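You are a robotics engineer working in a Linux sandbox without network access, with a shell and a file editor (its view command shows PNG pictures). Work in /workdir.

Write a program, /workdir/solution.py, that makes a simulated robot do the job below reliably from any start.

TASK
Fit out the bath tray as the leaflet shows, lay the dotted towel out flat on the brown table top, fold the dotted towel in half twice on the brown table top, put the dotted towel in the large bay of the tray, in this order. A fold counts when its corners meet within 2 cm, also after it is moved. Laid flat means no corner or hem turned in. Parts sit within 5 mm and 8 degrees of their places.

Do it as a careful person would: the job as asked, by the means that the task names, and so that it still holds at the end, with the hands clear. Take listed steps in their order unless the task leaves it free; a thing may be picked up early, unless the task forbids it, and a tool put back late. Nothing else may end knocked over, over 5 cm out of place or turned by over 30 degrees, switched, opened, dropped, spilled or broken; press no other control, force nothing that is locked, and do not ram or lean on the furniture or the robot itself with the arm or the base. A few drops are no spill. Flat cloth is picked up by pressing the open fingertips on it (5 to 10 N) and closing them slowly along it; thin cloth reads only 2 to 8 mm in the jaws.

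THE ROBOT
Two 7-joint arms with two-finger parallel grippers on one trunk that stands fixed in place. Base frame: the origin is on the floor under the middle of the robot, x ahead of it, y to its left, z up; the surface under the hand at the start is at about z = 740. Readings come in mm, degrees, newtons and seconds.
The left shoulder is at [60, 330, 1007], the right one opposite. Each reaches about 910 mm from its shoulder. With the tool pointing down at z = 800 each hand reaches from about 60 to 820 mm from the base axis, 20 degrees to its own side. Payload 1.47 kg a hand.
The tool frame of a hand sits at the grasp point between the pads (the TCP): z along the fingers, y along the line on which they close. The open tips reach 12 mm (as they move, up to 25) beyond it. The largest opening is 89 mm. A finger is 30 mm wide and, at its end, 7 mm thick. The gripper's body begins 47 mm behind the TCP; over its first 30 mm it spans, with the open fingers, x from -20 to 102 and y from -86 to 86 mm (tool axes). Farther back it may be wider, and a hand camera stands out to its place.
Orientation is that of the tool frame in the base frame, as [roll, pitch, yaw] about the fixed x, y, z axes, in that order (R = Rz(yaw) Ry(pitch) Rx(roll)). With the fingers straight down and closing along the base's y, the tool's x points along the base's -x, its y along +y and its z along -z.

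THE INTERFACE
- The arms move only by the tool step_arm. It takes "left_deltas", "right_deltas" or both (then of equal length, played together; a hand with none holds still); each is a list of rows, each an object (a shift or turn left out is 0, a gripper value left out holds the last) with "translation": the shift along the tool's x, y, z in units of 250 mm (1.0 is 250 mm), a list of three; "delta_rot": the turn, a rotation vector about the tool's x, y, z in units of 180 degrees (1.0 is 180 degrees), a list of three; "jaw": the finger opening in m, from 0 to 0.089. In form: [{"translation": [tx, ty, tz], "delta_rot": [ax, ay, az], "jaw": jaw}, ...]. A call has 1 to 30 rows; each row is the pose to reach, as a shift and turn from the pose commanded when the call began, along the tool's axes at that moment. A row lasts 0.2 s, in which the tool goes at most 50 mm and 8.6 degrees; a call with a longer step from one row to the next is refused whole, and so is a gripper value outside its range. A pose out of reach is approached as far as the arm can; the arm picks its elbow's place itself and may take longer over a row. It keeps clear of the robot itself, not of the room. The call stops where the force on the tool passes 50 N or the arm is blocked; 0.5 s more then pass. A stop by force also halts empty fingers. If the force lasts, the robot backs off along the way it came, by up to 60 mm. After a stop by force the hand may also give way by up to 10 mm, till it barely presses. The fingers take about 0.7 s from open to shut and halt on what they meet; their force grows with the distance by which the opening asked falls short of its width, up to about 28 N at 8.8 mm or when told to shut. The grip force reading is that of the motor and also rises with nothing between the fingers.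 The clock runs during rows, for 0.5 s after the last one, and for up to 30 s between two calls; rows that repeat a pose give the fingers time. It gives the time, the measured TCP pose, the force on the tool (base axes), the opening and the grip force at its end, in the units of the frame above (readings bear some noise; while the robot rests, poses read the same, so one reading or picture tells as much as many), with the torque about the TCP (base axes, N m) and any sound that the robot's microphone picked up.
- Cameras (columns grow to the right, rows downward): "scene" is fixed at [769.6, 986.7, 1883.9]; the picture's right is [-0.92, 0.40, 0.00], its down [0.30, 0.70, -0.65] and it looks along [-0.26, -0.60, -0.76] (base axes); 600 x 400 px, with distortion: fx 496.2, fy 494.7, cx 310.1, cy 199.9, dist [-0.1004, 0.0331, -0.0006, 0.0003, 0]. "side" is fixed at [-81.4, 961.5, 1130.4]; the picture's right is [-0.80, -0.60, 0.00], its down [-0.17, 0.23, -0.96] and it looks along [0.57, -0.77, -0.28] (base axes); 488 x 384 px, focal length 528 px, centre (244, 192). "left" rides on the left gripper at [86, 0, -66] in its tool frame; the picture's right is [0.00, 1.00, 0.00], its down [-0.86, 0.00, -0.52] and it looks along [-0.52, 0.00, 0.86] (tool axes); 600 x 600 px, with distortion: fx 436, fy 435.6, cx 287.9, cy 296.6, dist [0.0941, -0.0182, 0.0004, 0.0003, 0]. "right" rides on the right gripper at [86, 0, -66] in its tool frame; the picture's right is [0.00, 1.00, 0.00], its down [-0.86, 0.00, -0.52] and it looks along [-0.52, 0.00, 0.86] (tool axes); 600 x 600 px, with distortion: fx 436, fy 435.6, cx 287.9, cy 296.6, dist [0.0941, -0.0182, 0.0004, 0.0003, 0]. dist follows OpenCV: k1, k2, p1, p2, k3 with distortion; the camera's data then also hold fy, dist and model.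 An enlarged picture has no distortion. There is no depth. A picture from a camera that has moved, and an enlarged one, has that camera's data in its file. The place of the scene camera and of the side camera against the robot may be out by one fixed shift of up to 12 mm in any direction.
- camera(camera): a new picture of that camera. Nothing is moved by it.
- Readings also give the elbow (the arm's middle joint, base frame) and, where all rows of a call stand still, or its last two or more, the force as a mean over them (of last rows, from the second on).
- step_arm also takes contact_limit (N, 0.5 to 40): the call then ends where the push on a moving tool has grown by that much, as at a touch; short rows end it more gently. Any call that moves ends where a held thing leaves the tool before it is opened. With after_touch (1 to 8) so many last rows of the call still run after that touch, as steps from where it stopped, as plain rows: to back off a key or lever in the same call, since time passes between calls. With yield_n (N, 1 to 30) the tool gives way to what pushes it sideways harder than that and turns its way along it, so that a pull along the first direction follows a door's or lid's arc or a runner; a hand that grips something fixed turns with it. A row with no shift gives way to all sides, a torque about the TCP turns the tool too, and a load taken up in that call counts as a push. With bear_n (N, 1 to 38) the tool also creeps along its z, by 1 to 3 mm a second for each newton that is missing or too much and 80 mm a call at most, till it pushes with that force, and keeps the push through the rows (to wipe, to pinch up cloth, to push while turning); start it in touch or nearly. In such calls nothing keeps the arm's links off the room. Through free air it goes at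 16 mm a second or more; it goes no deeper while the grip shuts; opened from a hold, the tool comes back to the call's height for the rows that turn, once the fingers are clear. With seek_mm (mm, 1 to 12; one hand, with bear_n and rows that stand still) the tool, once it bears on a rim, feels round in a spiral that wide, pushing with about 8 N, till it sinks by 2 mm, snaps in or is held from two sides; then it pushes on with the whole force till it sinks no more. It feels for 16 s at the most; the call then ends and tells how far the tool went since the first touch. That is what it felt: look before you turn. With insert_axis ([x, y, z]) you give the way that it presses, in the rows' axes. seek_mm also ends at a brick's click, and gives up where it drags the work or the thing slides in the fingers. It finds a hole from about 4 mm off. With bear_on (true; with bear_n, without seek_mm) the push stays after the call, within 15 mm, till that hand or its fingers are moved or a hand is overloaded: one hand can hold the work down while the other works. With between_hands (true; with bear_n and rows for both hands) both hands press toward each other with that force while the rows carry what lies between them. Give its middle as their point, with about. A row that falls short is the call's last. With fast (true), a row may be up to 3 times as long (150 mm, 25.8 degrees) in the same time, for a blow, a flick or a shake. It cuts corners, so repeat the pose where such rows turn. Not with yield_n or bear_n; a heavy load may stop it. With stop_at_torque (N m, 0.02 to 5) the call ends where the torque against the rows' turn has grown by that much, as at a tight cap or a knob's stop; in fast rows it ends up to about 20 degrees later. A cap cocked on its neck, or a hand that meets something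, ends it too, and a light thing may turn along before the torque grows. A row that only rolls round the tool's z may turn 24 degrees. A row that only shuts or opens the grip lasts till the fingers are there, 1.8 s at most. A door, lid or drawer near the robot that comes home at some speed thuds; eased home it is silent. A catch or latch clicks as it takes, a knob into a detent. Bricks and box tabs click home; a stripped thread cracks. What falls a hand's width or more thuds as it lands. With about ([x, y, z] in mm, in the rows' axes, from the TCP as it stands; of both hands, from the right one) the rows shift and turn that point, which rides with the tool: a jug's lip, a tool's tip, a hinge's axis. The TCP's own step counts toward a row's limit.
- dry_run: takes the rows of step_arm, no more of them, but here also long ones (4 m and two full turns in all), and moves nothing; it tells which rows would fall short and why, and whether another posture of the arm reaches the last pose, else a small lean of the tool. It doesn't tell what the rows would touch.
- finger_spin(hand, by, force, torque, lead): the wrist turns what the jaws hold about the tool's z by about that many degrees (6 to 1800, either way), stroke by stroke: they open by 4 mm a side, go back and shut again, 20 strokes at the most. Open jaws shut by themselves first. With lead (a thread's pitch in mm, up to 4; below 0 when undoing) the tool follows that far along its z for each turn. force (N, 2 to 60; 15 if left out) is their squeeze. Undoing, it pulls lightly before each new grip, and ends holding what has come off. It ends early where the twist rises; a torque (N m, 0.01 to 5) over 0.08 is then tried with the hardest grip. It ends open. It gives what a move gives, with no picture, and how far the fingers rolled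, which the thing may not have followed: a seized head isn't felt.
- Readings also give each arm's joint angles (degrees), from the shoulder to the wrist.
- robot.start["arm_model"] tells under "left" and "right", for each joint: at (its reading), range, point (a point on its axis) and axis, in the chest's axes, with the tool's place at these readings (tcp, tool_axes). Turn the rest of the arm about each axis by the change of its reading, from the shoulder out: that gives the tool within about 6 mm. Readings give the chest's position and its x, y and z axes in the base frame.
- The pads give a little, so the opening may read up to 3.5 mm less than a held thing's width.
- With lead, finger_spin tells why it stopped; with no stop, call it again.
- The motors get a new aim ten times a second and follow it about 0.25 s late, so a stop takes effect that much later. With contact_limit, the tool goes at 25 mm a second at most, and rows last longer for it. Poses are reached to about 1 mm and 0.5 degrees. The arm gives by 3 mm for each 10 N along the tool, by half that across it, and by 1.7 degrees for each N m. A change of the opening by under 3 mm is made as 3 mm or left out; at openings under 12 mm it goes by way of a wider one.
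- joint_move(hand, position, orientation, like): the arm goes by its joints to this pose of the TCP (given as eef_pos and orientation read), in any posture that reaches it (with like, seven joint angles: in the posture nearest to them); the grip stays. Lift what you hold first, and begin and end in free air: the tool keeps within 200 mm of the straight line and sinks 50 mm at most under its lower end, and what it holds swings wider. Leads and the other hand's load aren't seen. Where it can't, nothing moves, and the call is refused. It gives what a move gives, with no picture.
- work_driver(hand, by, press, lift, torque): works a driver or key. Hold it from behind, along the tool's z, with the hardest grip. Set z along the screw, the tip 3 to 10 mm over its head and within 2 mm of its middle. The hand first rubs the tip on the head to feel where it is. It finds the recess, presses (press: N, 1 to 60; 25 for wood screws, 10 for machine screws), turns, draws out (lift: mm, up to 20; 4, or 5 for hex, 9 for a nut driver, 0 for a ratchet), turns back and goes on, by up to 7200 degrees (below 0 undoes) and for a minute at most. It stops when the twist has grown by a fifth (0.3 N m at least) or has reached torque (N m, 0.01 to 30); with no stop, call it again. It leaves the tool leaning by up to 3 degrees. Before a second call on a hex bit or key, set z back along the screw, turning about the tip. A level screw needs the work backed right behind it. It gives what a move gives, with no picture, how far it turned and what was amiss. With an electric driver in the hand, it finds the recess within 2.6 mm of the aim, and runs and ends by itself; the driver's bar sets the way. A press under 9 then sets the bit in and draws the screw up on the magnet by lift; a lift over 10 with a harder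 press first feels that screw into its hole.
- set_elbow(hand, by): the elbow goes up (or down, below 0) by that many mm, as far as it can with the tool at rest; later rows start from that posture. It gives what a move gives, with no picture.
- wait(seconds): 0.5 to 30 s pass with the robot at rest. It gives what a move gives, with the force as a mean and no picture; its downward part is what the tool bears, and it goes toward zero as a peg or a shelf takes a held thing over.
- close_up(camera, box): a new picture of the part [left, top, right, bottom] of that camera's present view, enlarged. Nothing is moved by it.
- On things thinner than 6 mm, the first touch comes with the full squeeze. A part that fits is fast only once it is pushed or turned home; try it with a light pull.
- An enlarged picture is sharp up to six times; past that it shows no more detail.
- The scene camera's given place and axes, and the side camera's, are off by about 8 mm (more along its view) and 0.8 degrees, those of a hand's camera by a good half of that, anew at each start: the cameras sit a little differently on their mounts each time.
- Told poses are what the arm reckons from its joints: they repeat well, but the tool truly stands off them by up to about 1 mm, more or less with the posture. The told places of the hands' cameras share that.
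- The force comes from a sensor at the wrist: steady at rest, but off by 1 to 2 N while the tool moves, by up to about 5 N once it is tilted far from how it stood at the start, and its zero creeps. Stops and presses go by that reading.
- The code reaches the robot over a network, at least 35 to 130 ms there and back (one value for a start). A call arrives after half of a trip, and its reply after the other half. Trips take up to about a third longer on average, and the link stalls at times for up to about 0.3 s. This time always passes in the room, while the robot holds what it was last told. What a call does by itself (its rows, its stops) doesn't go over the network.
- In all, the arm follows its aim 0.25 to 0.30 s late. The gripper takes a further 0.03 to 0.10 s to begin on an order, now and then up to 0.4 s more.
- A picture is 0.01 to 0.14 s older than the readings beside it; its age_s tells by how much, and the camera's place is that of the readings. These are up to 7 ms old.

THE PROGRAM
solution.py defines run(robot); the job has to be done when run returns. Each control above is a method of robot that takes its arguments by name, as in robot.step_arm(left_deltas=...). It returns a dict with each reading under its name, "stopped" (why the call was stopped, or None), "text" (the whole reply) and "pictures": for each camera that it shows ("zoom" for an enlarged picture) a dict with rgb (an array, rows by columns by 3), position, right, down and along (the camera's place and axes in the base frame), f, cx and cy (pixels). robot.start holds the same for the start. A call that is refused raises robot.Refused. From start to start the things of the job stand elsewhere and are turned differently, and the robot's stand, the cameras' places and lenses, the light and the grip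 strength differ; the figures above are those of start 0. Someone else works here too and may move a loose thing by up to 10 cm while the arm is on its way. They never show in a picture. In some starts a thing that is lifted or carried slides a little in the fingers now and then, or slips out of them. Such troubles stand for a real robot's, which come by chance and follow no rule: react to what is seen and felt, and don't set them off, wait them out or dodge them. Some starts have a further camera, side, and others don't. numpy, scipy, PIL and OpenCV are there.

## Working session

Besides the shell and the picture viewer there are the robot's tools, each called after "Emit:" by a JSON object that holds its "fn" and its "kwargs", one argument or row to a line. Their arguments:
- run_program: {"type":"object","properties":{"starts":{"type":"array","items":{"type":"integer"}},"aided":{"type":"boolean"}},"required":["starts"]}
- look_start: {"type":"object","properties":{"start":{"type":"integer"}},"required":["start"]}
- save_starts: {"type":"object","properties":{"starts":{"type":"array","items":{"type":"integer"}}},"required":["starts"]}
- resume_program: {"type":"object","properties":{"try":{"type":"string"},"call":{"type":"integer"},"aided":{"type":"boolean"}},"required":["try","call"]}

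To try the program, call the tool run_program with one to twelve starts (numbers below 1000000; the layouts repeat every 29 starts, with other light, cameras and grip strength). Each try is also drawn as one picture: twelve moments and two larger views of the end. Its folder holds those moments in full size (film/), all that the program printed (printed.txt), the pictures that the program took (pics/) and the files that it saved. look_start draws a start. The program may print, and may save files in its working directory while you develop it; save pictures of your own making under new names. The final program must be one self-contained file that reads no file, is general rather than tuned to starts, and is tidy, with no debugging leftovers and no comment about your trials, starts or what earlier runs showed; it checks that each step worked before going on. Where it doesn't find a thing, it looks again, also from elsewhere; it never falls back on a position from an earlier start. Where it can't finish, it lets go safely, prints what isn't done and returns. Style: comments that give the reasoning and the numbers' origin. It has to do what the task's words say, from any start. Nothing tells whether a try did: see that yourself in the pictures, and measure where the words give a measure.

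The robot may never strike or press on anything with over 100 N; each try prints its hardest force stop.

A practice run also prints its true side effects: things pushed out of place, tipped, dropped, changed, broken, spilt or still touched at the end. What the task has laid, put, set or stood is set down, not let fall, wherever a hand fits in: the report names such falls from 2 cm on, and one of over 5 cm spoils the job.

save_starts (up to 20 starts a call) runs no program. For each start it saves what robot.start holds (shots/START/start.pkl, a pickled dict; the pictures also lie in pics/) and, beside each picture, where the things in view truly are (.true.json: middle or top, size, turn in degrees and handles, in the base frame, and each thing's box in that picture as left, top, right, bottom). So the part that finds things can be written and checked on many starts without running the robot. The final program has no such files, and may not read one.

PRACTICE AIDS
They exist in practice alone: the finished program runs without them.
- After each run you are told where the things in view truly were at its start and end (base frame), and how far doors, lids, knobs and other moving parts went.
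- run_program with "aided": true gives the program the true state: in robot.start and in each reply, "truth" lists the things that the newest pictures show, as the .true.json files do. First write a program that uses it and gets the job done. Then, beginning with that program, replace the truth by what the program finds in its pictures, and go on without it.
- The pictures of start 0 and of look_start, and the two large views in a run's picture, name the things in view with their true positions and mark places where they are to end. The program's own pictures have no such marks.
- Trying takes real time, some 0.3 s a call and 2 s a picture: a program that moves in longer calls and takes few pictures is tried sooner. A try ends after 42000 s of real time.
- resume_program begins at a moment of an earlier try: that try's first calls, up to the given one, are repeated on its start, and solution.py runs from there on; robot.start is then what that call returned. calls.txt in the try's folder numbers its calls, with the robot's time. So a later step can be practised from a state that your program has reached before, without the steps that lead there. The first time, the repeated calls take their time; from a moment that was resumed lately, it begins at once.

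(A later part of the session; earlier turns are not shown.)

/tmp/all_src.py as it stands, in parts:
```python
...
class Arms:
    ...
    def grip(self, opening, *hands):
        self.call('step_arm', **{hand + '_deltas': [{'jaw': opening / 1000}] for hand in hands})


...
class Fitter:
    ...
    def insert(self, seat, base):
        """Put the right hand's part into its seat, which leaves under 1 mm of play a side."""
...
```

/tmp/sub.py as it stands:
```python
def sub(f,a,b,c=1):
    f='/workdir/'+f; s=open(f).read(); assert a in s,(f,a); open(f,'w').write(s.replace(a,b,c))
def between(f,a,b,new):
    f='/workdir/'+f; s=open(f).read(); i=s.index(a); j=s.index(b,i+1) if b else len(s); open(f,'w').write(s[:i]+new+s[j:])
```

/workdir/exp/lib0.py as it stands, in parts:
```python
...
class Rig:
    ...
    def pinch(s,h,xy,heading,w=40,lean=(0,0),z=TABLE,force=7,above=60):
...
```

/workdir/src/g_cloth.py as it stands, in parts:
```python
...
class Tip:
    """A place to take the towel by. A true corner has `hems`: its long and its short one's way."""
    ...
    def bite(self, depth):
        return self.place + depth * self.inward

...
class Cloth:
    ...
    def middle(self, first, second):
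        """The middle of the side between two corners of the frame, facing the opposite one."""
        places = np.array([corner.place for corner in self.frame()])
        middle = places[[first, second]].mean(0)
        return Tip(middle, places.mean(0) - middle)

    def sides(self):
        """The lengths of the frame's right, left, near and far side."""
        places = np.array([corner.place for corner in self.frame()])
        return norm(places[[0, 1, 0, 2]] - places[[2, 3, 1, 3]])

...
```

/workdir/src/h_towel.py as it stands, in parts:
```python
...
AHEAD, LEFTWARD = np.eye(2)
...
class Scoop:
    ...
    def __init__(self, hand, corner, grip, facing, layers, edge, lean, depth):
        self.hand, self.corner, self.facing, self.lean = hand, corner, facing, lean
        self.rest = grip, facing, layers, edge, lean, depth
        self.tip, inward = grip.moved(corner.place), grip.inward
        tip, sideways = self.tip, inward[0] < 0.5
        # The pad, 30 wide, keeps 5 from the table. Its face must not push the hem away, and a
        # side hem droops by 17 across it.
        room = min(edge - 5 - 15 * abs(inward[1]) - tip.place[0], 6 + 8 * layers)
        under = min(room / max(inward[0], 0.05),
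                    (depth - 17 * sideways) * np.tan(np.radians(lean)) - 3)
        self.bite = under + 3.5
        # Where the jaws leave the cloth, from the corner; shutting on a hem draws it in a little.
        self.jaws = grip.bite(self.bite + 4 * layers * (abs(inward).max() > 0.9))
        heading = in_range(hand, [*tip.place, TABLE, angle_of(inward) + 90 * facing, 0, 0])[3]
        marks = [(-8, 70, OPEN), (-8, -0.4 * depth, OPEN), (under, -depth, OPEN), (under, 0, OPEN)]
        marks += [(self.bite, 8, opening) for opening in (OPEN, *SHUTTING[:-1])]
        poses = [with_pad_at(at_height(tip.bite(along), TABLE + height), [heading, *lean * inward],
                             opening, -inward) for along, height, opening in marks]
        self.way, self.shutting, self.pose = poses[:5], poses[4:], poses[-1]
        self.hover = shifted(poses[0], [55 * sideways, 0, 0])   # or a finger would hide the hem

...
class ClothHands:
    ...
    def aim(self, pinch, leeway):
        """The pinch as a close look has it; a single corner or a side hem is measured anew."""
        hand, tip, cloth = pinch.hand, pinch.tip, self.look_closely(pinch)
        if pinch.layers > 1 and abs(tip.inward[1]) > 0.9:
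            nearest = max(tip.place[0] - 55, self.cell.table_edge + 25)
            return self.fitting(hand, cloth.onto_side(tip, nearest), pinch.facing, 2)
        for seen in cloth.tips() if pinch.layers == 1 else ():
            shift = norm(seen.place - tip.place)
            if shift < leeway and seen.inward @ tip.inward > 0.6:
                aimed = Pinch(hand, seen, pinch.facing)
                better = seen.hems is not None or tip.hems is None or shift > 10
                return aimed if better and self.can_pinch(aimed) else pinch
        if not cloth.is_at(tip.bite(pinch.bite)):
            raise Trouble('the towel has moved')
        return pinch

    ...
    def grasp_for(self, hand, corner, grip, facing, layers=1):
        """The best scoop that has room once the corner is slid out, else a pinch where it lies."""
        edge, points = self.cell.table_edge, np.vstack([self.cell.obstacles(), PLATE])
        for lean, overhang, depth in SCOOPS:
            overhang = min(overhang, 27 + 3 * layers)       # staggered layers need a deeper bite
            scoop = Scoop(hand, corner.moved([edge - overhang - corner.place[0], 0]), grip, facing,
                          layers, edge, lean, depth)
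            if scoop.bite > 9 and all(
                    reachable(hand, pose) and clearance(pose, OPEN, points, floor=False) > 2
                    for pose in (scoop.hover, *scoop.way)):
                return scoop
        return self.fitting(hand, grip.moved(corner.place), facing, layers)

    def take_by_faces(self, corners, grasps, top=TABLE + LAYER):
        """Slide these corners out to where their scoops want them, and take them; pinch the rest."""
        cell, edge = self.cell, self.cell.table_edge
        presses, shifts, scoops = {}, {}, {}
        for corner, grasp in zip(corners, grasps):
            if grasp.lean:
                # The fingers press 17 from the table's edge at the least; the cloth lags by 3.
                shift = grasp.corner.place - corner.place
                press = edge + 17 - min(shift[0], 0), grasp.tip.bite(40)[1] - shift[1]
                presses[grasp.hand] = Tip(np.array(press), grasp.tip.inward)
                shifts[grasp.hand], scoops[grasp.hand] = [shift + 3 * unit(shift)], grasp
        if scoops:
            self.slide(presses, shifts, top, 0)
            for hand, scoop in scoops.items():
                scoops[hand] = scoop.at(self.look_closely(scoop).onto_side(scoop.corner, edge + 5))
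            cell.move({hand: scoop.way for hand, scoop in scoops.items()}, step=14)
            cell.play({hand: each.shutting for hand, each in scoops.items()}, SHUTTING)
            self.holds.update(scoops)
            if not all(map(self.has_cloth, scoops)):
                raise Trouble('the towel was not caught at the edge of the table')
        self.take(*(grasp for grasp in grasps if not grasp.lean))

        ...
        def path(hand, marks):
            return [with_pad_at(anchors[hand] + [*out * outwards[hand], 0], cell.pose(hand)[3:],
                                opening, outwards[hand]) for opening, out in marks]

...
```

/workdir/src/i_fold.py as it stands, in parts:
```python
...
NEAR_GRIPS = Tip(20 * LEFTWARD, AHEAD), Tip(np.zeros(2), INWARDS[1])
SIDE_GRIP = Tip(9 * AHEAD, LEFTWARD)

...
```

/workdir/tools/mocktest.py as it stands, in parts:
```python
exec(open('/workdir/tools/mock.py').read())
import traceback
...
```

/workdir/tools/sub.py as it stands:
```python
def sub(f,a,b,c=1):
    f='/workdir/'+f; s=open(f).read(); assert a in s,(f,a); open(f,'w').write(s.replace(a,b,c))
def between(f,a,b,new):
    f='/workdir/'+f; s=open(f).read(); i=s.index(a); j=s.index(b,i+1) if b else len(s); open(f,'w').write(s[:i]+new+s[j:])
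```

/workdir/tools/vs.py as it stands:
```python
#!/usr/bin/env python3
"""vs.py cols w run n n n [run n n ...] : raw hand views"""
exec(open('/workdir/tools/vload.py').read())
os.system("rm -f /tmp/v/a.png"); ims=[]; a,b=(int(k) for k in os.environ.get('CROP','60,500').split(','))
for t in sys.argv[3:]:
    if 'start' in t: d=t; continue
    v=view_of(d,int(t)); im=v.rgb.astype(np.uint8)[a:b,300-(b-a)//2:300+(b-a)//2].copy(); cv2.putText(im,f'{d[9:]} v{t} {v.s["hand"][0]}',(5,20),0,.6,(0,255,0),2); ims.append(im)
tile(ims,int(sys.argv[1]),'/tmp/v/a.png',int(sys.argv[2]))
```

```bash
cd /workdir && CROP=0,600 python3 tools/vs.py 4 420 045_start240 11 12 13 14 046_start240 632 633 635 637
```

```text
(no output)
```

View /tmp/v/a.png

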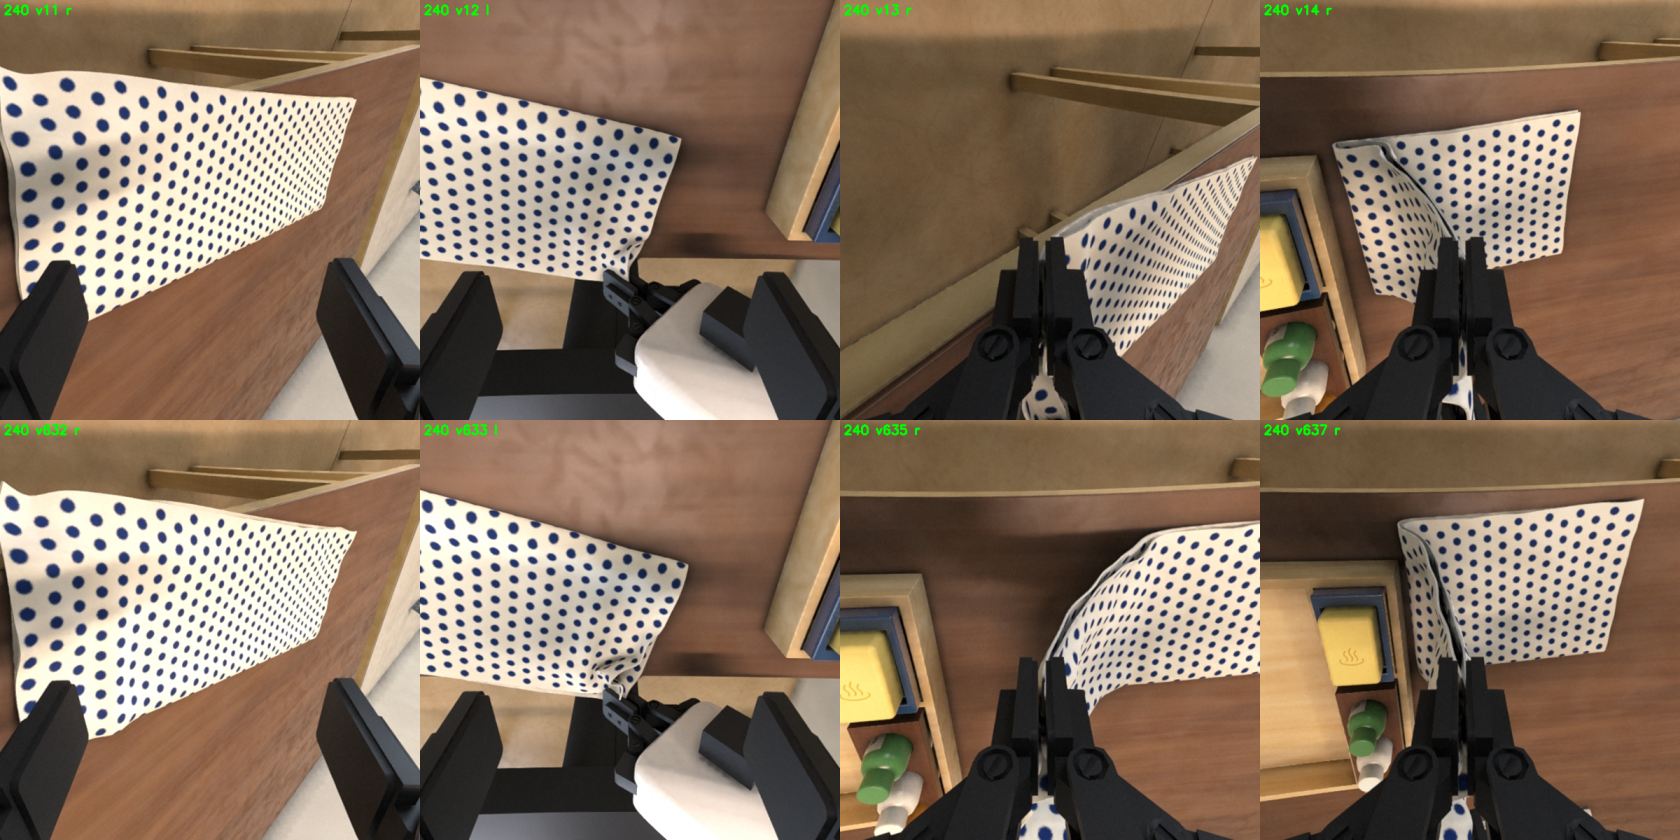

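```bash
cd /workdir
cat > /tmp/e14.py <<'E'
import sys; sys.path.insert(0,'/workdir/tools')
from sub import *
sub('src/i_fold.py',"SIDE_GRIP = Tip(9 * AHEAD, LEFTWARD)","SIDE_GRIP = Tip(6 * AHEAD, LEFTWARD)")
sub('src/h_towel.py',"""        tip, sideways = self.tip, inward[0] < 0.5
        # The pad, 30 wide, keeps 5 from the table. Its face must not push the hem away, and a
        # side hem droops by 17 across it.
""","""        tip, sideways = self.tip, grip.is_sideways
        # The pad, 30 wide, keeps 5 from the table. Its face must not push the hem away, and a
        # side hem droops by 17 across it.
""")
sub('src/h_towel.py',"""        under = min(room / max(inward[0], 0.05),
                    (depth - 17 * sideways) * np.tan(np.radians(lean)) - 3)
""","""        under = min(np.inf if sideways else room / inward[0],
                    (depth - 17 * sideways) * np.tan(np.radians(lean)) - 3)
""")
sub('src/h_towel.py',"""            overhang = min(overhang, 27 + 3 * layers)       # staggered layers need a deeper bite
""","""            # Staggered layers need a deeper bite. But from 30 on a hem may droop straight down,
            # and a finger that comes from the side would then crumple it.
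            overhang = 26 if grip.is_sideways else min(overhang, 27 + 3 * layers)
""")
sub('src/h_towel.py',"""                # The fingers press 17 from the table's edge at the least; the cloth lags by 3.
                shift = grasp.corner.place - corner.place
""","""                # The fingers press 17 from the table's edge at the least; the cloth lags by 3.
                # Slid by one end, a strip turns, and its corner goes a tenth farther than they do.
                shift = (grasp.corner.place - corner.place) * (1 - 0.1 * grasp.tip.is_sideways)
""")
sub('src/h_towel.py',"if pinch.layers > 1 and abs(tip.inward[1]) > 0.9:","if pinch.layers > 1 and tip.is_sideways:")
E
python3 /tmp/e14.py; cat src/g_cloth.py
```

```text
# ---------------------------------------------------------------------------------------------
# Reading the towel
#
# Its dots stand in 30 rows parallel to the short hems, 13.7 apart both ways, every other row set
# off by half. Places on the cloth are (along the long hem, along the short hem) from a corner.
# A fold cuts through dots and a hem never does, which tells a corner from a mere point.
# ---------------------------------------------------------------------------------------------

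LONG, SHORT = 410.0, 320.0
HALF_PITCH = 6.83
GLARE = 1.5             # by how much the white cloth's outline seems to lie outside its hem


class CornerPattern:
    """The dots round a corner; the row along its short hem is a full one or an offset one."""

    def __init__(self, offset):
        steps = grid(range(-3, 10, 2), range(10))
        steps = steps[((steps[:, 0] // 2 + steps[:, 1] + offset) % 2 == 1) & (steps.sum(1) < 11)]
        dots = HALF_PITCH * steps[np.argsort(steps.max(1) + steps.sum(1) / 2)]
        self.dots = dots[dots.min(1) > 0]
        self.left_out = dots[(dots[:, 0] > 0) & (dots[:, 1] == 0)][:2]  # the hem would cut them
        self.beyond = dots[(dots[:, 0] < 0) & (dots[:, 1] > 0)][:5]

    def carry(self, found, places):
        """Where places on the cloth lie, going by the nearest of the dots found so far."""
        known = np.c_[self.dots[:found.shape[1]], np.ones(found.shape[1])]
        shares = []
        for place in places:
            weights = np.exp(-norm(known[:, :2] - place) / 9)
            shares.append([*place, 1] @ np.linalg.pinv(known * weights[:, None]) * weights)
        return np.array(shares) @ found

    def hems(self, found):
        """What a millimetre along either hem comes to on the table."""
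        known = self.dots[:found.shape[1]]
        return np.linalg.pinv(known - known.mean(0)) @ found


class Tip:
    """A place to take the towel by. A true corner has `hems`: its long and its short one's way."""

    def __init__(self, place, inward, hems=None, score=1.0, free=1.0):
        self.place, self.inward, self.hems = place, unit(inward), hems
        self.score = score      # how surely it is a corner
        self.free = free        # the share of bare table round it
        self.missing = 0.0      # by how much the cloth falls short of it

    def bite(self, depth):
        return self.place + depth * self.inward

    def moved(self, shift):
        return Tip(self.place + shift, self.inward)


class Cloth:
    """The towel as one view shows it."""

    def __init__(self, view, centre, radius, z=TABLE + 3, covers=()):
        self.plan = plan = Plan(view, centre[:2] - radius, centre[:2] + radius, z, 0.6, covers)
        dots = dots_of(plan).astype(np.uint8)
        self.dots = plan.low + cv2.connectedComponentsWithStats(dots)[3][1:] * plan.step
        near = plan.seen & (cv2.distanceTransform(1 - dots, cv2.DIST_L2, 3) * plan.step < 13)
        red, blue = np.moveaxis(plan.tones[..., :2] + plan.tones[..., 2:], -1, 0)
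        brightest = cv2.dilate(blur(blue, 1), disc(6 / plan.step))
        # The tray's floor can be as bright as the cloth, but is as warm in colour as the table;
        # white comes out about 0.4 cooler, and the dots more still.
        cool = near * blur(blue - red, 1)
        self.white = (cool > 0.18) & (blue > np.maximum(brightest - 0.5, 0.3))
        self.mask = self.white | (cool > 0.45)
        solid = cv2.morphologyEx(self.mask.astype(np.uint8), cv2.MORPH_CLOSE, disc(3))
        contours, _ = cv2.findContours(cv2.morphologyEx(solid, cv2.MORPH_OPEN, disc(3)),
                                       cv2.RETR_EXTERNAL, cv2.CHAIN_APPROX_NONE)
        contour = max(contours, key=cv2.contourArea, default=np.zeros((1, 1, 2), np.int32))
        self.area = cv2.contourArea(contour) * plan.step ** 2
        self.outline = plan.low + contour[:, 0] * plan.step
        inner_sight = cv2.erode(plan.seen.astype(np.uint8), disc(5), borderValue=0)
        self.cut = self.share(inner_sight, self.outline[None])[0] < 0.5

    def share(self, mask, points):
        return sample(mask.astype(np.float32), (points - self.plan.low) / self.plan.step)

    def match(self, pattern):
        """Try every three neighbouring dots as the first three of a corner.

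        The pattern has to go on from them inward, and to end at both hems with a white margin.
        """
        tree = cKDTree(self.dots)
        near = tree.query(self.dots, 7)[1]
        found = np.vstack([self.dots[near[:, [0, *pair]]]
                           for pair in itertools.permutations(range(1, 7), 2)])
        fit, weights = 0, 1 / pattern.dots[3:].sum(1)
        for place, weight in zip(pattern.dots[3:], weights / weights.sum()):
            guess = pattern.carry(found, [place])
            miss, index = tree.query(guess)
            found = np.hstack([found, np.where(miss[..., None] < 4.5, self.dots[index], guess)])
            fit = fit + weight * np.clip(1.4 - miss[:, 0] / 4, 0, 1)

        def beside_hems(mask, inset, line):
            return np.minimum(*[self.share(mask, pattern.carry(found, places)).mean(1)
                                for places in (grid([inset], line), grid(line, [inset]))])

        margin = beside_hems(self.white, 2.0, np.arange(3, 46, 2))
        free = beside_hems(self.plan.seen & ~self.mask, -5, np.arange(0, 30, 2))
        left_out = self.share(self.white, pattern.carry(found, pattern.left_out + [0, 2])).mean(1)
        goes_on = (tree.query(pattern.carry(found, pattern.beyond))[0] < 3).mean(1)
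        hems = pattern.hems(found[:, :7])
        most, least = np.linalg.svd(hems, compute_uv=False).T
        regular = np.clip(2 * least - 0.6, 0, 1) * np.clip(4.6 - 3 * most, 0, 1)
        scores = fit * regular * margin * (0.5 + 0.5 * left_out) * np.minimum(1.2 - goes_on, 1)
        places = pattern.carry(found, [(0, 0)])[:, 0]
        return [Tip(places[k], hems[k].sum(0), unit(hems[k]), scores[k], free[k])
                for k in np.flatnonzero(scores > 0.62)]

    def corners(self):
        """The true corners that lie open, on the table or on other cloth; the surest first."""
        corners = []
        if len(self.dots) > 12:
            matches = self.match(CornerPattern(0)) + self.match(CornerPattern(1))
            for corner in sorted(matches, key=lambda corner: -corner.score - corner.free):
                if all(norm(corner.place - other.place) > 20 for other in corners):
                    corners.append(corner)
        return corners

    def tips(self):
        """Corners that can be taken alone, then the outline's other sharp points."""
        tips = [corner for corner in self.corners() if corner.free > 0.8]
        arms = unit([np.roll(self.outline, way * 42, 0) - self.outline for way in (1, -1)])
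        inward = unit(arms.sum(0))
        convex = self.share(self.mask, (self.outline + 8 * inward)[None])[0] > 0.5
        whole = ~(self.cut | np.roll(self.cut, 20) | np.roll(self.cut, -20))
        sharpness = np.where(convex & whole, (arms[0] * arms[1]).sum(1), -1)
        for k in np.argsort(-sharpness)[:np.sum(sharpness > -0.75)]:
            if all(norm(self.outline[k] - other.place) > 30 for other in tips):
                tips.append(Tip(self.outline[k], inward[k], score=0.2 + 0.2 * sharpness[k]))
        return tips

    def box(self):
        """The corners of the least rectangle round it: near right, near left, far right, far left."""
        points = cv2.boxPoints(cv2.minAreaRect(self.outline.astype(np.float32))).astype(float)
        return np.array([max(points, key=lambda point: point @ way) for way in grid((-1, 1), (-1, 1))])

    def frame(self):
        """The same four as the hems give them, whatever has become of the corners themselves.

        Each is where the two sides' lines cross, fitted over 90 mm beside what is missing.
        """
        box, frame = self.box(), []
        for k, corner in enumerate(box):
            axes = unit(box[[k ^ 1, k ^ 2]] - corner)
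            local, fits = (self.outline - corner) @ axes.T, []
            start = np.clip(1.5 * norm(local).min() + 8, 30, 90)
            for along, across in (local.T, local.T[::-1]):
                side = (abs(along - start - 45) < 45) & (across < 0.5 * along + 10)
                fits.append(np.polyfit(along[side], across[side], 1) if side.sum() > 30 else (0, 30))
            (slope_a, offset_a), (slope_b, offset_b) = fits
            crossing = np.linalg.solve([[-slope_a, 1], [1, -slope_b]], [offset_a, offset_b])
            frame.append(Tip(corner + (crossing + GLARE) @ axes, axes.sum(0)))
            frame[k].missing = norm(self.outline - frame[k].place).min()
        return frame

    def stray(self, corner):
        """How far the outline's corner is from where it was; nothing if it is out of sight.

        Its very tip may stand up and so seem displaced, so the hems next to it have the last word.
        """
        axes = toward(angle_of(corner.inward) + np.array([-45, 45]))
        local = (self.outline[~self.cut] - corner.place) @ axes.T
        local = local[norm(local) < 100]
        point = min(local, key=sum, default=np.full(2, 99))
        if norm(point) > 58:
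            return np.zeros(2)
        beside = local - point
        sides = (abs(beside[:, ::-1] - 26) < 14) & (abs(beside) < 10)
        return (point + [np.median(across[side]) if side.sum() > 12 else 0
                         for across, side in zip(beside.T, sides.T)]) @ axes

    def onto_side(self, tip, nearest):
        """The tip, moved along y onto the side hem as that runs for 60 mm from x = nearest on."""
        local = self.outline[~self.cut] - tip.place
        ahead, aside = local[(abs(local + tip.place - [nearest + 30, tip.place[1]]) < (30, 40)).all(1)].T
        if len(ahead) < 40 or np.ptp(ahead) < 25:
            raise Trouble('the towel has moved')
        slope = np.clip(np.polyfit(ahead, aside, 1)[0], -0.15, 0.15)
        return tip.moved([0, np.median(aside - slope * ahead) + GLARE * np.sign(tip.inward[1])])

    def is_at(self, place):
        return self.share(self.mask | ~self.plan.seen, (place + grid(*[(-8, 0, 8)] * 2))[None]).mean() > 0.3

    def middle(self, first, second):
        """The middle of the side between two corners of the frame, facing the opposite one."""
        places = np.array([corner.place for corner in self.frame()])
        middle = places[[first, second]].mean(0)
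        return Tip(middle, places.mean(0) - middle)

    def sides(self):
        """The lengths of the frame's right, left, near and far side."""
        places = np.array([corner.place for corner in self.frame()])
        return norm(places[[0, 1, 0, 2]] - places[[2, 3, 1, 3]])

    def measures(self, depth, width):
        """Tells if it is about that deep (along x) and wide."""
        return abs(self.sides() - np.repeat((depth, width), 2)).max() < 30
```

```bash
cd /workdir && cat > /tmp/e15.py <<'E'
import sys; sys.path.insert(0,'/workdir/tools')
from sub import *
sub('src/g_cloth.py',"""        self.missing = 0.0      # by how much the cloth falls short of it
""","""        self.missing = 0.0      # by how much the cloth falls short of it
        self.is_sideways = abs(self.inward[1]) > 0.9
""")
s=open('/workdir/src/g_cloth.py').read()
a=s.index("    def middle(self, first, second):"); b=s.index("    def sides(self):")
open('/workdir/src/g_cloth.py','w').write(s[:a]+s[b:])
E
python3 /tmp/e15.py; cat > exp/b2.py <<'E'
LIMIT, PICS = 5600, 0
E
cat src/z_run.py; python3 tools/mocktest.py 2 10 16 3 22 0 27 2>&1 | cut -c1-190; sh tools/build.sh dev exp/r.py exp/g1.py exp/b2.py; grep -n "^def run\|^LIMIT" solution.py
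```

```text
def run(robot):
    cell = Cell(robot)
    for _ in range(3):
        try:
            cell.survey()
            break
        except TROUBLES as trouble:
            print(f'Trying again: {trouble}.')
    else:
        print('Not done: the table could not be surveyed, so nothing was touched.')
        return
    for shape in Fitter(cell).fit_out():
        print(f'Not done: the {shape.name} is not in its place.')
    if not Folder(cell).run():
        print('Not done: the towel does not lie folded in the large bay.')
## 0 (295.0, -107.0) [630.  33.] [ 15. 140.] cpu 0.7 [45, 45]w [44, 44] [45, 0]w [29] w [44] [45]g [-35.   0.] sim 234 cpu 13
## 2 (195.0, -107.0) [542.  73.] [ 27. 180.] cpu 0.7 [0, 45]w [44, 44] 
    fold1 call 8 left [218. 452. 762. 225.  -0.   0.] spare 526 roll 7
    fold1 call 9 left [209. 452. 815. 225.  -0.   0.] spare 520 roll 6[35, 0]w [29] w [44] 
    fold2 call 48 right [240. 158. 870.   0.  -0. -45.] gap 0[0]g [-35.   0.] sim 224 cpu 13
## 3 (345.0, -207.0) [668.  13.] [  3. 220.] cpu 0.5 [45, 45]w [44, 44] [45, 0]w [29] w [44] [45]g [-25.   0.] sim 237 cpu 13
## 10 (245.0, -257.0) [571.  63.] [  6. 320.] cpu 0.5 [35, 45]w [44, 44] [45, 0]w [29] w [44] [35]g [-35.  -0.] sim 241 cpu 14
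## 16 (245.0, -157.0) [565.  63.] [  0. 220.] cpu 0.6 [35, 45]w [44, 44] [45, 0]w [29] w [44] [35]g [-35.  -0.] sim 238 cpu 13
## 22 (395.0, -307.0) [718. -67.] [  3. 240.] cpu 0.5 [45, 45]w [44, 44] [45, 0]w [29] w [44] [45]g [-15.  -0.] sim 239 cpu 13
2927 solution.py
2712:def run(robot):
2840:LIMIT, PICS = 5600, 0
2923:def run(robot):
```

Emit:
{"fn": "run_program", "kwargs": {
  "starts": [292,271,277,293,270,283,287,290,274,288,295,272],
  "aided": true
}}

```text
start 292: the program ran to its end; ended at 2252 s after 1077 calls; force stops 1, the hardest at 52 N; side effects: none; picture: runs/047_start292/film.png
truly, at the start (base frame, mm): bottle stand middle [430.0, 383.0, 765.0], turned 119.0 degrees; small shampoo bottle middle [241.0, 450.0, 785.0], turned 43.0 degrees; small conditioner bottle middle [472.0, 263.0, 785.0], turned 93.0 degrees; small body wash bottle middle [323.0, 480.0, 785.0], turned 105.0 degrees; blue soap dish middle [708.0, 456.0, 765.0], turned -17.0 degrees; yuzu soap middle [423.0, 525.0, 753.0], turned -126.0 degrees; dotted towel middle [379.0, 52.0, 763.0], its own corners [[408.0, 62.0, 741.0], [503.0, 31.0, 752.0], [308.0, -28.0, 781.0], [230.0, 4.0, 741.0]], 23% lying open; brown table top top [540.0, 50.0, 740.0], turned -90.0 degrees; large bay of the tray top [375.0, -280.0, 746.0], turned -90.0 degrees; cypress bath tray middle [375.0, -250.0, 761.0], turned -90.0 degrees; leaflet middle [717.0, 99.0, 873.0], turned -87.0 degrees
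truly, at the end (base frame, mm): bottle stand middle [423.0, -142.0, 771.0], turned 90.0 degrees; small shampoo bottle middle [471.0, -142.0, 791.0], turned -2.0 degrees; small conditioner bottle middle [422.0, -142.0, 791.0], turned 47.0 degrees; small body wash bottle middle [374.0, -143.0, 791.0], turned 75.0 degrees; blue soap dish middle [297.0, -142.0, 771.0], turned 89.0 degrees; yuzu soap middle [298.0, -144.0, 801.0], turned -91.0 degrees; dotted towel middle [412.0, 294.0, 742.0], its own corners [[286.0, 521.0, 742.0], [565.0, 442.0, 767.0], [539.0, 70.0, 743.0], [255.0, 139.0, 741.0]], 95% lying open; brown table top top [540.0, 50.0, 740.0], turned -90.0 degrees; large bay of the tray top [375.0, -280.0, 746.0], turned -90.0 degrees; cypress bath tray middle [375.0, -250.0, 761.0], turned -90.0 degrees

start 271: the program ran to its end; ended at 1414 s after 668 calls; force stops 0; side effects: none; picture: runs/047_start271/film.png
truly, at the start (base frame, mm): bottle stand middle [406.0, 431.0, 765.0], turned 99.0 degrees; small shampoo bottle middle [357.0, 284.0, 785.0], turned -132.0 degrees; small conditioner bottle middle [367.0, 171.0, 785.0], turned 108.0 degrees; small body wash bottle middle [614.0, 226.0, 785.0], turned 38.0 degrees; blue soap dish middle [747.0, 184.0, 765.0], turned -18.0 degrees; yuzu soap middle [534.0, 188.0, 753.0], turned -9.0 degrees; dotted towel middle [429.0, -46.0, 762.0], its own corners [[433.0, -50.0, 741.0], [547.0, -91.0, 749.0], [334.0, -64.0, 766.0], [267.0, -65.0, 741.0]], 23% lying open; brown table top top [590.0, -100.0, 740.0], turned -90.0 degrees; large bay of the tray top [425.0, -430.0, 746.0], turned -90.0 degrees; leaflet middle [713.0, -130.0, 873.0], turned -87.0 degrees; cypress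 bath tray middle [425.0, -400.0, 761.0], turned -90.0 degrees; folded blue t-shirt middle [422.0, 975.0, 771.0], turned -89.0 degrees; folded blue t-shirt middle [425.0, 980.0, 750.0], turned -91.0 degrees
truly, at the end (base frame, mm): bottle stand middle [472.0, -293.0, 771.0], turned 90.0 degrees; small shampoo bottle middle [520.0, -294.0, 791.0], turned 171.0 degrees; small conditioner bottle middle [472.0, -294.0, 791.0], turned 46.0 degrees; small body wash bottle middle [424.0, -292.0, 791.0], turned -9.0 degrees; blue soap dish middle [348.0, -293.0, 771.0], turned -90.0 degrees; yuzu soap middle [347.0, -294.0, 801.0], turned -90.0 degrees; dotted towel middle [427.0, -438.0, 753.0], its own corners [[332.0, -375.0, 752.0], [371.0, -344.0, 747.0], [312.0, -359.0, 751.0], [329.0, -362.0, 751.0]], 28% lying open; brown table top top [590.0, -100.0, 740.0], turned -90.0 degrees; large bay of the tray top [426.0, -430.0, 746.0], turned -90.0 degrees; cypress bath tray middle [426.0, -400.0, 761.0], turned -90.0 degrees

start 277: the program ran to its end; ended at 2279 s after 1054 calls; force stops 3, the hardest at 67 N; side effects: tenugui is still touched; picture: runs/047_start277/film.png
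truly, at the start (base frame, mm): bottle stand middle [328.0, 305.0, 765.0], turned -35.0 degrees; small shampoo bottle middle [482.0, 505.0, 785.0], turned 42.0 degrees; small conditioner bottle middle [515.0, 155.0, 785.0], turned -93.0 degrees; small body wash bottle middle [699.0, 339.0, 785.0], turned -128.0 degrees; blue soap dish middle [723.0, 250.0, 765.0], turned -112.0 degrees; yuzu soap middle [686.0, 495.0, 753.0], turned 144.0 degrees; dotted towel middle [451.0, 15.0, 762.0], its own corners [[486.0, 4.0, 744.0], [555.0, -59.0, 754.0], [359.0, 4.0, 756.0], [300.0, 46.0, 741.0]], 22% lying open; brown table top top [590.0, 0.0, 740.0], turned -90.0 degrees; large bay of the tray top [425.0, -330.0, 746.0], turned -90.0 degrees; leaflet middle [707.0, -90.0, 873.0], turned -80.0 degrees; cypress bath tray middle [425.0, -300.0, 761.0], turned -90.0 degrees
truly, at the end (base frame, mm): bottle stand middle [472.0, -193.0, 771.0], turned -90.0 degrees; small shampoo bottle middle [519.0, -193.0, 791.0], turned -4.0 degrees; small conditioner bottle middle [471.0, -194.0, 791.0], turned -120.0 degrees; small body wash bottle middle [425.0, -193.0, 791.0], turned -174.0 degrees; blue soap dish middle [346.0, -194.0, 771.0], turned 90.0 degrees; yuzu soap middle [346.0, -195.0, 801.0], turned 90.0 degrees; dotted towel middle [480.0, 293.0, 745.0], its own corners [[544.0, 94.0, 765.0], [336.0, 201.0, 741.0], [442.0, 542.0, 744.0], [442.0, 397.0, 756.0]], 60% lying open; brown table top top [590.0, 0.0, 740.0], turned -90.0 degrees; leaflet middle [708.0, -91.0, 873.0], turned -81.0 degrees; cypress bath tray middle [426.0, -301.0, 761.0], turned -90.0 degrees
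EXC

start 293: the program ran to its end; ended at 2704 s after 1246 calls; force stops 0; side effects: tenugui is still touched; picture: runs/047_start293/film.png
truly, at the start (base frame, mm): bottle stand middle [371.0, 367.0, 765.0], turned 0.0 degrees; small shampoo bottle middle [577.0, 270.0, 785.0], turned 5.0 degrees; small conditioner bottle middle [598.0, 370.0, 785.0], turned 101.0 degrees; small body wash bottle middle [439.0, 326.0, 785.0], turned 166.0 degrees; blue soap dish middle [579.0, 184.0, 765.0], turned 110.0 degrees; yuzu soap middle [670.0, 406.0, 753.0], turned 116.0 degrees; dotted towel middle [523.0, -21.0, 762.0], its own corners [[533.0, -8.0, 741.0], [640.0, -30.0, 746.0], [456.0, -50.0, 767.0], [397.0, -94.0, 741.0]], 21% lying open; brown table top top [690.0, -50.0, 740.0], turned -90.0 degrees; large bay of the tray top [525.0, -380.0, 746.0], turned -90.0 degrees; cypress bath tray middle [525.0, -350.0, 761.0], turned -90.0 degrees
truly, at the end (base frame, mm): bottle stand middle [592.0, -245.0, 770.0], turned 87.0 degrees; small shampoo bottle middle [642.0, 0.0, 756.0], turned -143.0 degrees; small conditioner bottle middle [592.0, -245.0, 791.0], turned 24.0 degrees; small body wash bottle middle [678.0, 261.0, 756.0], turned -135.0 degrees; blue soap dish middle [449.0, -241.0, 771.0], turned 89.0 degrees; yuzu soap middle [450.0, -241.0, 801.0], turned 87.0 degrees; dotted towel middle [470.0, 15.0, 752.0], its own corners [[462.0, 163.0, 743.0], [519.0, 184.0, 745.0], [423.0, -56.0, 742.0], [472.0, -125.0, 741.0]], 32% lying open; brown table top top [690.0, -50.0, 740.0], turned -90.0 degrees; large bay of the tray top [527.0, -379.0, 746.0], turned -90.0 degrees; cypress bath tray middle [527.0, -349.0, 761.0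], turned -90.0 degrees
EXC

start 270: the program ran to its end; ended at 1801 s after 829 calls; force stops 0; side effects: none; picture: runs/047_start270/film.png
truly, at the start (base frame, mm): bottle stand middle [690.0, 336.0, 765.0], turned -25.0 degrees; small shampoo bottle middle [536.0, 220.0, 785.0], turned 102.0 degrees; small conditioner bottle middle [474.0, 430.0, 785.0], turned 16.0 degrees; small body wash bottle middle [469.0, 172.0, 785.0], turned 85.0 degrees; blue soap dish middle [733.0, 496.0, 765.0], turned 137.0 degrees; yuzu soap middle [599.0, 505.0, 753.0], turned 58.0 degrees; dotted towel middle [604.0, 110.0, 760.0], its own corners [[617.0, 116.0, 741.0], [714.0, 52.0, 746.0], [512.0, 114.0, 765.0], [446.0, 110.0, 741.0]], 22% lying open; brown table top top [740.0, 0.0, 740.0], turned -90.0 degrees; large bay of the tray top [575.0, -330.0, 746.0], turned -90.0 degrees; cypress bath tray middle [575.0, -300.0, 761.0], turned -90.0 degrees; leaflet middle [836.0, -131.0, 873.0], turned -95.0 degrees
truly, at the end (base frame, mm): bottle stand middle [622.0, -192.0, 771.0], turned -90.0 degrees; small shampoo bottle middle [669.0, -192.0, 791.0], turned 102.0 degrees; small conditioner bottle middle [621.0, -192.0, 791.0], turned 4.0 degrees; small body wash bottle middle [574.0, -192.0, 791.0], turned 59.0 degrees; blue soap dish middle [497.0, -192.0, 771.0], turned -89.0 degrees; yuzu soap middle [497.0, -193.0, 801.0], turned 91.0 degrees; dotted towel middle [575.0, -340.0, 758.0], its own corners [[493.0, -377.0, 747.0], [534.0, -289.0, 747.0], [527.0, -268.0, 750.0], [453.0, -329.0, 771.0]], 22% lying open; brown table top top [740.0, 0.0, 740.0], turned -90.0 degrees; large bay of the tray top [575.0, -330.0, 746.0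], turned -90.0 degrees; cypress bath tray middle [575.0, -300.0, 761.0], turned -90.0 degrees; leaflet middle [836.0, -131.0, 873.0], turned -95.0 degrees

start 283: the program ran to its end; ended at 2227 s after 972 calls; force stops 0; side effects: none; picture: runs/047_start283/film.png
truly, at the start (base frame, mm): bottle stand middle [528.0, 181.0, 765.0], turned -92.0 degrees; small shampoo bottle middle [689.0, 30.0, 785.0], turned 103.0 degrees; small conditioner bottle middle [804.0, 296.0, 785.0], turned -24.0 degrees; small body wash bottle middle [537.0, 283.0, 785.0], turned -93.0 degrees; blue soap dish middle [497.0, 81.0, 765.0], turned 50.0 degrees; yuzu soap middle [689.0, 264.0, 753.0], turned 99.0 degrees; dotted towel middle [613.0, -133.0, 763.0], its own corners [[629.0, -132.0, 741.0], [741.0, -153.0, 752.0], [526.0, -165.0, 761.0], [445.0, -147.0, 742.0]], 22% lying open; brown table top top [740.0, -150.0, 740.0], turned -90.0 degrees; large bay of the tray top [575.0, -480.0, 746.0], turned -90.0 degrees; cypress bath tray middle [575.0, -450.0, 761.0], turned -90.0 degrees; leaflet middle [855.0, -91.0, 873.0], turned -86.0 degrees
truly, at the end (base frame, mm): bottle stand middle [621.0, -341.0, 771.0], turned -90.0 degrees; small shampoo bottle middle [668.0, -340.0, 791.0], turned 75.0 degrees; small conditioner bottle middle [621.0, -341.0, 791.0], turned -54.0 degrees; small body wash bottle middle [573.0, -341.0, 791.0], turned -118.0 degrees; blue soap dish middle [496.0, -341.0, 771.0], turned 91.0 degrees; yuzu soap middle [496.0, -341.0, 801.0], turned 92.0 degrees; dotted towel middle [564.0, 142.0, 742.0], its own corners [[721.0, -61.0, 741.0], [411.0, -51.0, 754.0], [409.0, 353.0, 741.0], [717.0, 333.0, 750.0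]], 97% lying open; brown table top top [740.0, -150.0, 740.0], turned -90.0 degrees; large bay of the tray top [575.0, -480.0, 746.0], turned -90.0 degrees; leaflet middle [855.0, -91.0, 873.0], turned -86.0 degrees; cypress bath tray middle [575.0, -450.0, 761.0], turned -90.0 degrees
EXC

start 287: the program ran to its end; ended at 2262 s after 1027 calls; force stops 2, the hardest at 59 N; side effects: tenugui is still touched; picture: runs/047_start287/film.png
truly, at the start (base frame, mm): bottle stand middle [401.0, 242.0, 765.0], turned -117.0 degrees; small shampoo bottle middle [460.0, 375.0, 785.0], turned 163.0 degrees; small conditioner bottle middle [631.0, 419.0, 785.0], turned 152.0 degrees; small body wash bottle middle [619.0, 313.0, 785.0], turned 110.0 degrees; blue soap dish middle [450.0, 474.0, 765.0], turned -14.0 degrees; yuzu soap middle [536.0, 279.0, 753.0], turned 129.0 degrees; dotted towel middle [477.0, 4.0, 762.0], its own corners [[489.0, 9.0, 741.0], [602.0, -14.0, 752.0], [402.0, -54.0, 767.0], [342.0, -68.0, 741.0]], 21% lying open; brown table top top [640.0, -50.0, 740.0], turned -90.0 degrees; large bay of the tray top [475.0, -380.0, 746.0], turned -90.0 degrees; cypress bath tray middle [475.0, -350.0, 761.0], turned -90.0 degrees; leaflet middle [804.0, -154.0, 873.0], turned -72.0 degrees
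truly, at the end (base frame, mm): bottle stand middle [521.0, -242.0, 771.0], turned -90.0 degrees; small shampoo bottle middle [570.0, -242.0, 791.0], turned 115.0 degrees; small conditioner bottle middle [521.0, -242.0, 791.0], turned 107.0 degrees; small body wash bottle middle [473.0, -241.0, 791.0], turned 62.0 degrees; blue soap dish middle [396.0, -242.0, 771.0], turned 90.0 degrees; yuzu soap middle [397.0, -242.0, 801.0], turned 89.0 degrees; dotted towel middle [445.0, 236.0, 742.0], its own corners [[292.0, 25.0, 742.0], [613.0, 37.0, 741.0], [600.0, 442.0, 746.0], [293.0, 423.0, 741.0]], 99% lying open; brown table top top [640.0, -50.0, 740.0], turned -90.0 degrees; large bay of the tray top [475.0, -380.0, 746.0], turned -90.0 degrees; cypress bath tray middle [475.0, -350.0, 761.0], turned -90.0 degrees
EXC

start 290: the program ran to its end; ended at 2284 s after 1031 calls; force stops 1, the hardest at 50 N; side effects: none; picture: runs/047_start290/film.png
truly, at the start (base frame, mm): bottle stand middle [387.0, 312.0, 765.0], turned 120.0 degrees; small shampoo bottle middle [572.0, 503.0, 785.0], turned -98.0 degrees; small conditioner bottle middle [422.0, 605.0, 785.0], turned 71.0 degrees; small body wash bottle middle [437.0, 496.0, 785.0], turned 69.0 degrees; blue soap dish middle [529.0, 281.0, 765.0], turned 45.0 degrees; yuzu soap middle [503.0, 422.0, 753.0], turned 2.0 degrees; dotted towel middle [505.0, 148.0, 762.0], its own corners [[503.0, 128.0, 741.0], [618.0, 114.0, 748.0], [429.0, 98.0, 772.0], [340.0, 139.0, 741.0]], 22% lying open; brown table top top [640.0, 50.0, 740.0], turned -90.0 degrees; large bay of the tray top [475.0, -280.0, 746.0], turned -90.0 degrees; cypress bath tray middle [475.0, -250.0, 761.0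], turned -90.0 degrees; leaflet middle [765.0, -68.0, 873.0], turned -94.0 degrees
truly, at the end (base frame, mm): bottle stand middle [522.0, -144.0, 771.0], turned 90.0 degrees; small shampoo bottle middle [570.0, -145.0, 791.0], turned -115.0 degrees; small conditioner bottle middle [523.0, -144.0, 791.0], turned 58.0 degrees; small body wash bottle middle [474.0, -145.0, 791.0], turned 70.0 degrees; blue soap dish middle [396.0, -145.0, 771.0], turned -90.0 degrees; yuzu soap middle [395.0, -144.0, 801.0], turned 89.0 degrees; dotted towel middle [581.0, 245.0, 746.0], its own corners [[600.0, 498.0, 741.0], [424.0, 253.0, 754.0], [582.0, -3.0, 741.0], [516.0, 257.0, 742.0]], 47% lying open; brown table top top [640.0, 50.0, 740.0], turned -90.0 degrees; large bay of the tray top [474.0, -283.0, 746.0], turned -90.0 degrees; cypress bath tray middle [474.0, -253.0, 761.0], turned -90.0 degrees

start 274: the program ran to its end; ended at 1019 s after 392 calls; force stops 10, the hardest at 136 N; side effects: none; picture: runs/047_start274/film.png
truly, at the start (base frame, mm): bottle stand middle [662.0, 353.0, 765.0], turned -160.0 degrees; small shampoo bottle middle [632.0, 150.0, 785.0], turned 17.0 degrees; small conditioner bottle middle [505.0, 346.0, 785.0], turned 101.0 degrees; small body wash bottle middle [566.0, 198.0, 785.0], turned 85.0 degrees; blue soap dish middle [469.0, 259.0, 765.0], turned -177.0 degrees; yuzu soap middle [709.0, 31.0, 753.0], turned -118.0 degrees; dotted towel middle [604.0, -65.0, 761.0], its own corners [[624.0, -74.0, 741.0], [692.0, -156.0, 756.0], [509.0, -42.0, 750.0], [454.0, -7.0, 742.0]], 22% lying open; brown table top top [740.0, -150.0, 740.0], turned -90.0 degrees; large bay of the tray top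 [575.0, -480.0, 746.0], turned -90.0 degrees; folded blue t-shirt middle [572.0, 925.0, 771.0], turned -89.0 degrees; folded blue t-shirt middle [575.0, 930.0, 750.0], turned -91.0 degrees; cypress bath tray middle [575.0, -450.0, 761.0], turned -90.0 degrees
truly, at the end (base frame, mm): bottle stand middle [451.0, -228.0, 771.0], turned -65.0 degrees; small shampoo bottle middle [494.0, -208.0, 791.0], turned -20.0 degrees; small conditioner bottle middle [450.0, -228.0, 791.0], turned 70.0 degrees; small body wash bottle middle [407.0, -248.0, 791.0], turned 70.0 degrees; blue soap dish middle [469.0, 259.0, 765.0], turned -177.0 degrees; yuzu soap middle [709.0, 31.0, 753.0], turned -118.0 degrees; dotted towel middle [604.0, -65.0, 761.0], its own corners [[624.0, -74.0, 741.0], [692.0, -156.0, 756.0], [509.0, -42.0, 750.0], [454.0, -7.0, 742.0]], 22% lying open; brown table top top [740.0, -150.0, 740.0], turned -90.0 degrees; large bay of the tray top [465.0, -373.0, 746.0], turned -65.0 degrees; cypress bath tray middle [453.0, -346.0, 761.0], turned -65.0 degrees

start 288: the program ran to its end; ended at 1918 s after 840 calls; force stops 5, the hardest at 65 N; side effects: none; picture: runs/047_start288/film.png
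truly, at the start (base frame, mm): bottle stand middle [396.0, 211.0, 765.0], turned 149.0 degrees; small shampoo bottle middle [505.0, 110.0, 785.0], turned -110.0 degrees; small conditioner bottle middle [539.0, 45.0, 785.0], turned -49.0 degrees; small body wash bottle middle [355.0, 343.0, 785.0], turned 34.0 degrees; blue soap dish middle [721.0, 188.0, 765.0], turned 23.0 degrees; yuzu soap middle [560.0, 251.0, 753.0], turned -6.0 degrees; dotted towel middle [470.0, -108.0, 765.0], its own corners [[485.0, -97.0, 741.0], [575.0, -148.0, 747.0], [410.0, -86.0, 752.0], [314.0, -134.0, 741.0]], 20% lying open; brown table top top [640.0, -150.0, 740.0], turned -90.0 degrees; large bay of the tray top [475.0, -480.0, 746.0], turned -90.0 degrees; cypress bath tray middle [475.0, -450.0, 761.0], turned -90.0 degrees
truly, at the end (base frame, mm): bottle stand middle [525.0, -343.0, 771.0], turned 88.0 degrees; small shampoo bottle middle [573.0, -344.0, 791.0], turned -155.0 degrees; small conditioner bottle middle [525.0, -343.0, 791.0], turned -113.0 degrees; small body wash bottle middle [477.0, -341.0, 791.0], turned -29.0 degrees; blue soap dish middle [400.0, -341.0, 771.0], turned 88.0 degrees; yuzu soap middle [400.0, -341.0, 801.0], turned -92.0 degrees; dotted towel middle [472.0, -486.0, 755.0], its own corners [[365.0, -407.0, 747.0], [546.0, -468.0, 754.0], [373.0, -401.0, 769.0], [369.0, -409.0, 758.0]], 26% lying open; brown table top top [640.0, -150.0, 740.0], turned -90.0 degrees; large bay of the tray top [475.0, -480.0, 746.0], turned -92.0 degrees; cypress bath tray middle [476.0, -450.0, 761.0], turned -92.0 degrees

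start 295: the program ran to its end; ended at 2162 s after 963 calls; force stops 0; side effects: tenugui is still touched; picture: runs/047_start295/film.png
truly, at the start (base frame, mm): bottle stand middle [411.0, 204.0, 765.0], turned 11.0 degrees; small shampoo bottle middle [676.0, 238.0, 785.0], turned 55.0 degrees; small conditioner bottle middle [750.0, 292.0, 785.0], turned -127.0 degrees; small body wash bottle middle [470.0, 394.0, 785.0], turned -3.0 degrees; blue soap dish middle [787.0, 185.0, 765.0], turned 159.0 degrees; yuzu soap middle [544.0, 242.0, 753.0], turned -62.0 degrees; dotted towel middle [601.0, -38.0, 762.0], its own corners [[603.0, -34.0, 741.0], [717.0, -81.0, 748.0], [509.0, -25.0, 756.0], [437.0, -36.0, 741.0]], 21% lying open; brown table top top [690.0, -100.0, 740.0], turned -90.0 degrees; large bay of the tray top [525.0, -430.0, 746.0], turned -90.0 degrees; cypress bath tray middle [525.0, -400.0, 761.0], turned -90.0 degrees
truly, at the end (base frame, mm): bottle stand middle [573.0, -292.0, 771.0], turned -90.0 degrees; small shampoo bottle middle [622.0, -292.0, 791.0], turned 9.0 degrees; small conditioner bottle middle [573.0, -292.0, 791.0], turned -171.0 degrees; small body wash bottle middle [526.0, -291.0, 791.0], turned -45.0 degrees; blue soap dish middle [448.0, -291.0, 771.0], turned 89.0 degrees; yuzu soap middle [449.0, -291.0, 801.0], turned -91.0 degrees; dotted towel middle [497.0, 11.0, 750.0], its own corners [[519.0, -98.0, 741.0], [474.0, -167.0, 778.0], [449.0, 189.0, 759.0], [455.0, 155.0, 741.0]], 35% lying open; brown table top top [690.0, -100.0, 740.0], turned -90.0 degrees; large bay of the tray top [527.0, -430.0, 746.0], turned -90.0 degrees; cypress bath tray middle [527.0, -400.0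, 761.0], turned -90.0 degrees; leaflet middle [830.0, -125.0, 873.0], turned -91.0 degrees
EXC

start 272: the program ran to its end; ended at 2070 s after 998 calls; force stops 2, the hardest at 53 N; side effects: none; picture: runs/047_start272/film.png
truly, at the start (base frame, mm): bottle stand middle [627.0, 204.0, 765.0], turned 131.0 degrees; small shampoo bottle middle [782.0, 295.0, 785.0], turned 104.0 degrees; small conditioner bottle middle [763.0, 149.0, 785.0], turned 34.0 degrees; small body wash bottle middle [485.0, 423.0, 785.0], turned 142.0 degrees; blue soap dish middle [682.0, 416.0, 765.0], turned 177.0 degrees; yuzu soap middle [579.0, 482.0, 753.0], turned 63.0 degrees; dotted towel middle [607.0, -31.0, 764.0], its own corners [[638.0, -24.0, 741.0], [700.0, -104.0, 748.0], [512.0, -16.0, 771.0], [461.0, -7.0, 741.0]], 19% lying open; brown table top top [740.0, -50.0, 740.0], turned -90.0 degrees; large bay of the tray top [575.0, -380.0, 746.0], turned -90.0 degrees; cypress bath tray middle [575.0, -350.0, 761.0], turned -90.0 degrees
truly, at the end (base frame, mm): bottle stand middle [621.0, -241.0, 771.0], turned 90.0 degrees; small shampoo bottle middle [668.0, -240.0, 791.0], turned 77.0 degrees; small conditioner bottle middle [621.0, -241.0, 791.0], turned 6.0 degrees; small body wash bottle middle [573.0, -241.0, 791.0], turned 118.0 degrees; blue soap dish middle [496.0, -243.0, 771.0], turned 90.0 degrees; yuzu soap middle [579.0, 482.0, 753.0], turned 63.0 degrees; dotted towel middle [592.0, -395.0, 755.0], its own corners [[477.0, -306.0, 747.0], [475.0, -305.0, 749.0], [512.0, -314.0, 747.0], [590.0, -413.0, 764.0]], 28% lying open; brown table top top [740.0, -50.0, 740.0], turned -90.0 degrees; large bay of the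 tray top [575.0, -380.0, 746.0], turned -90.0 degrees; cypress bath tray middle [575.0, -350.0, 761.0], turned -90.0 degrees
```

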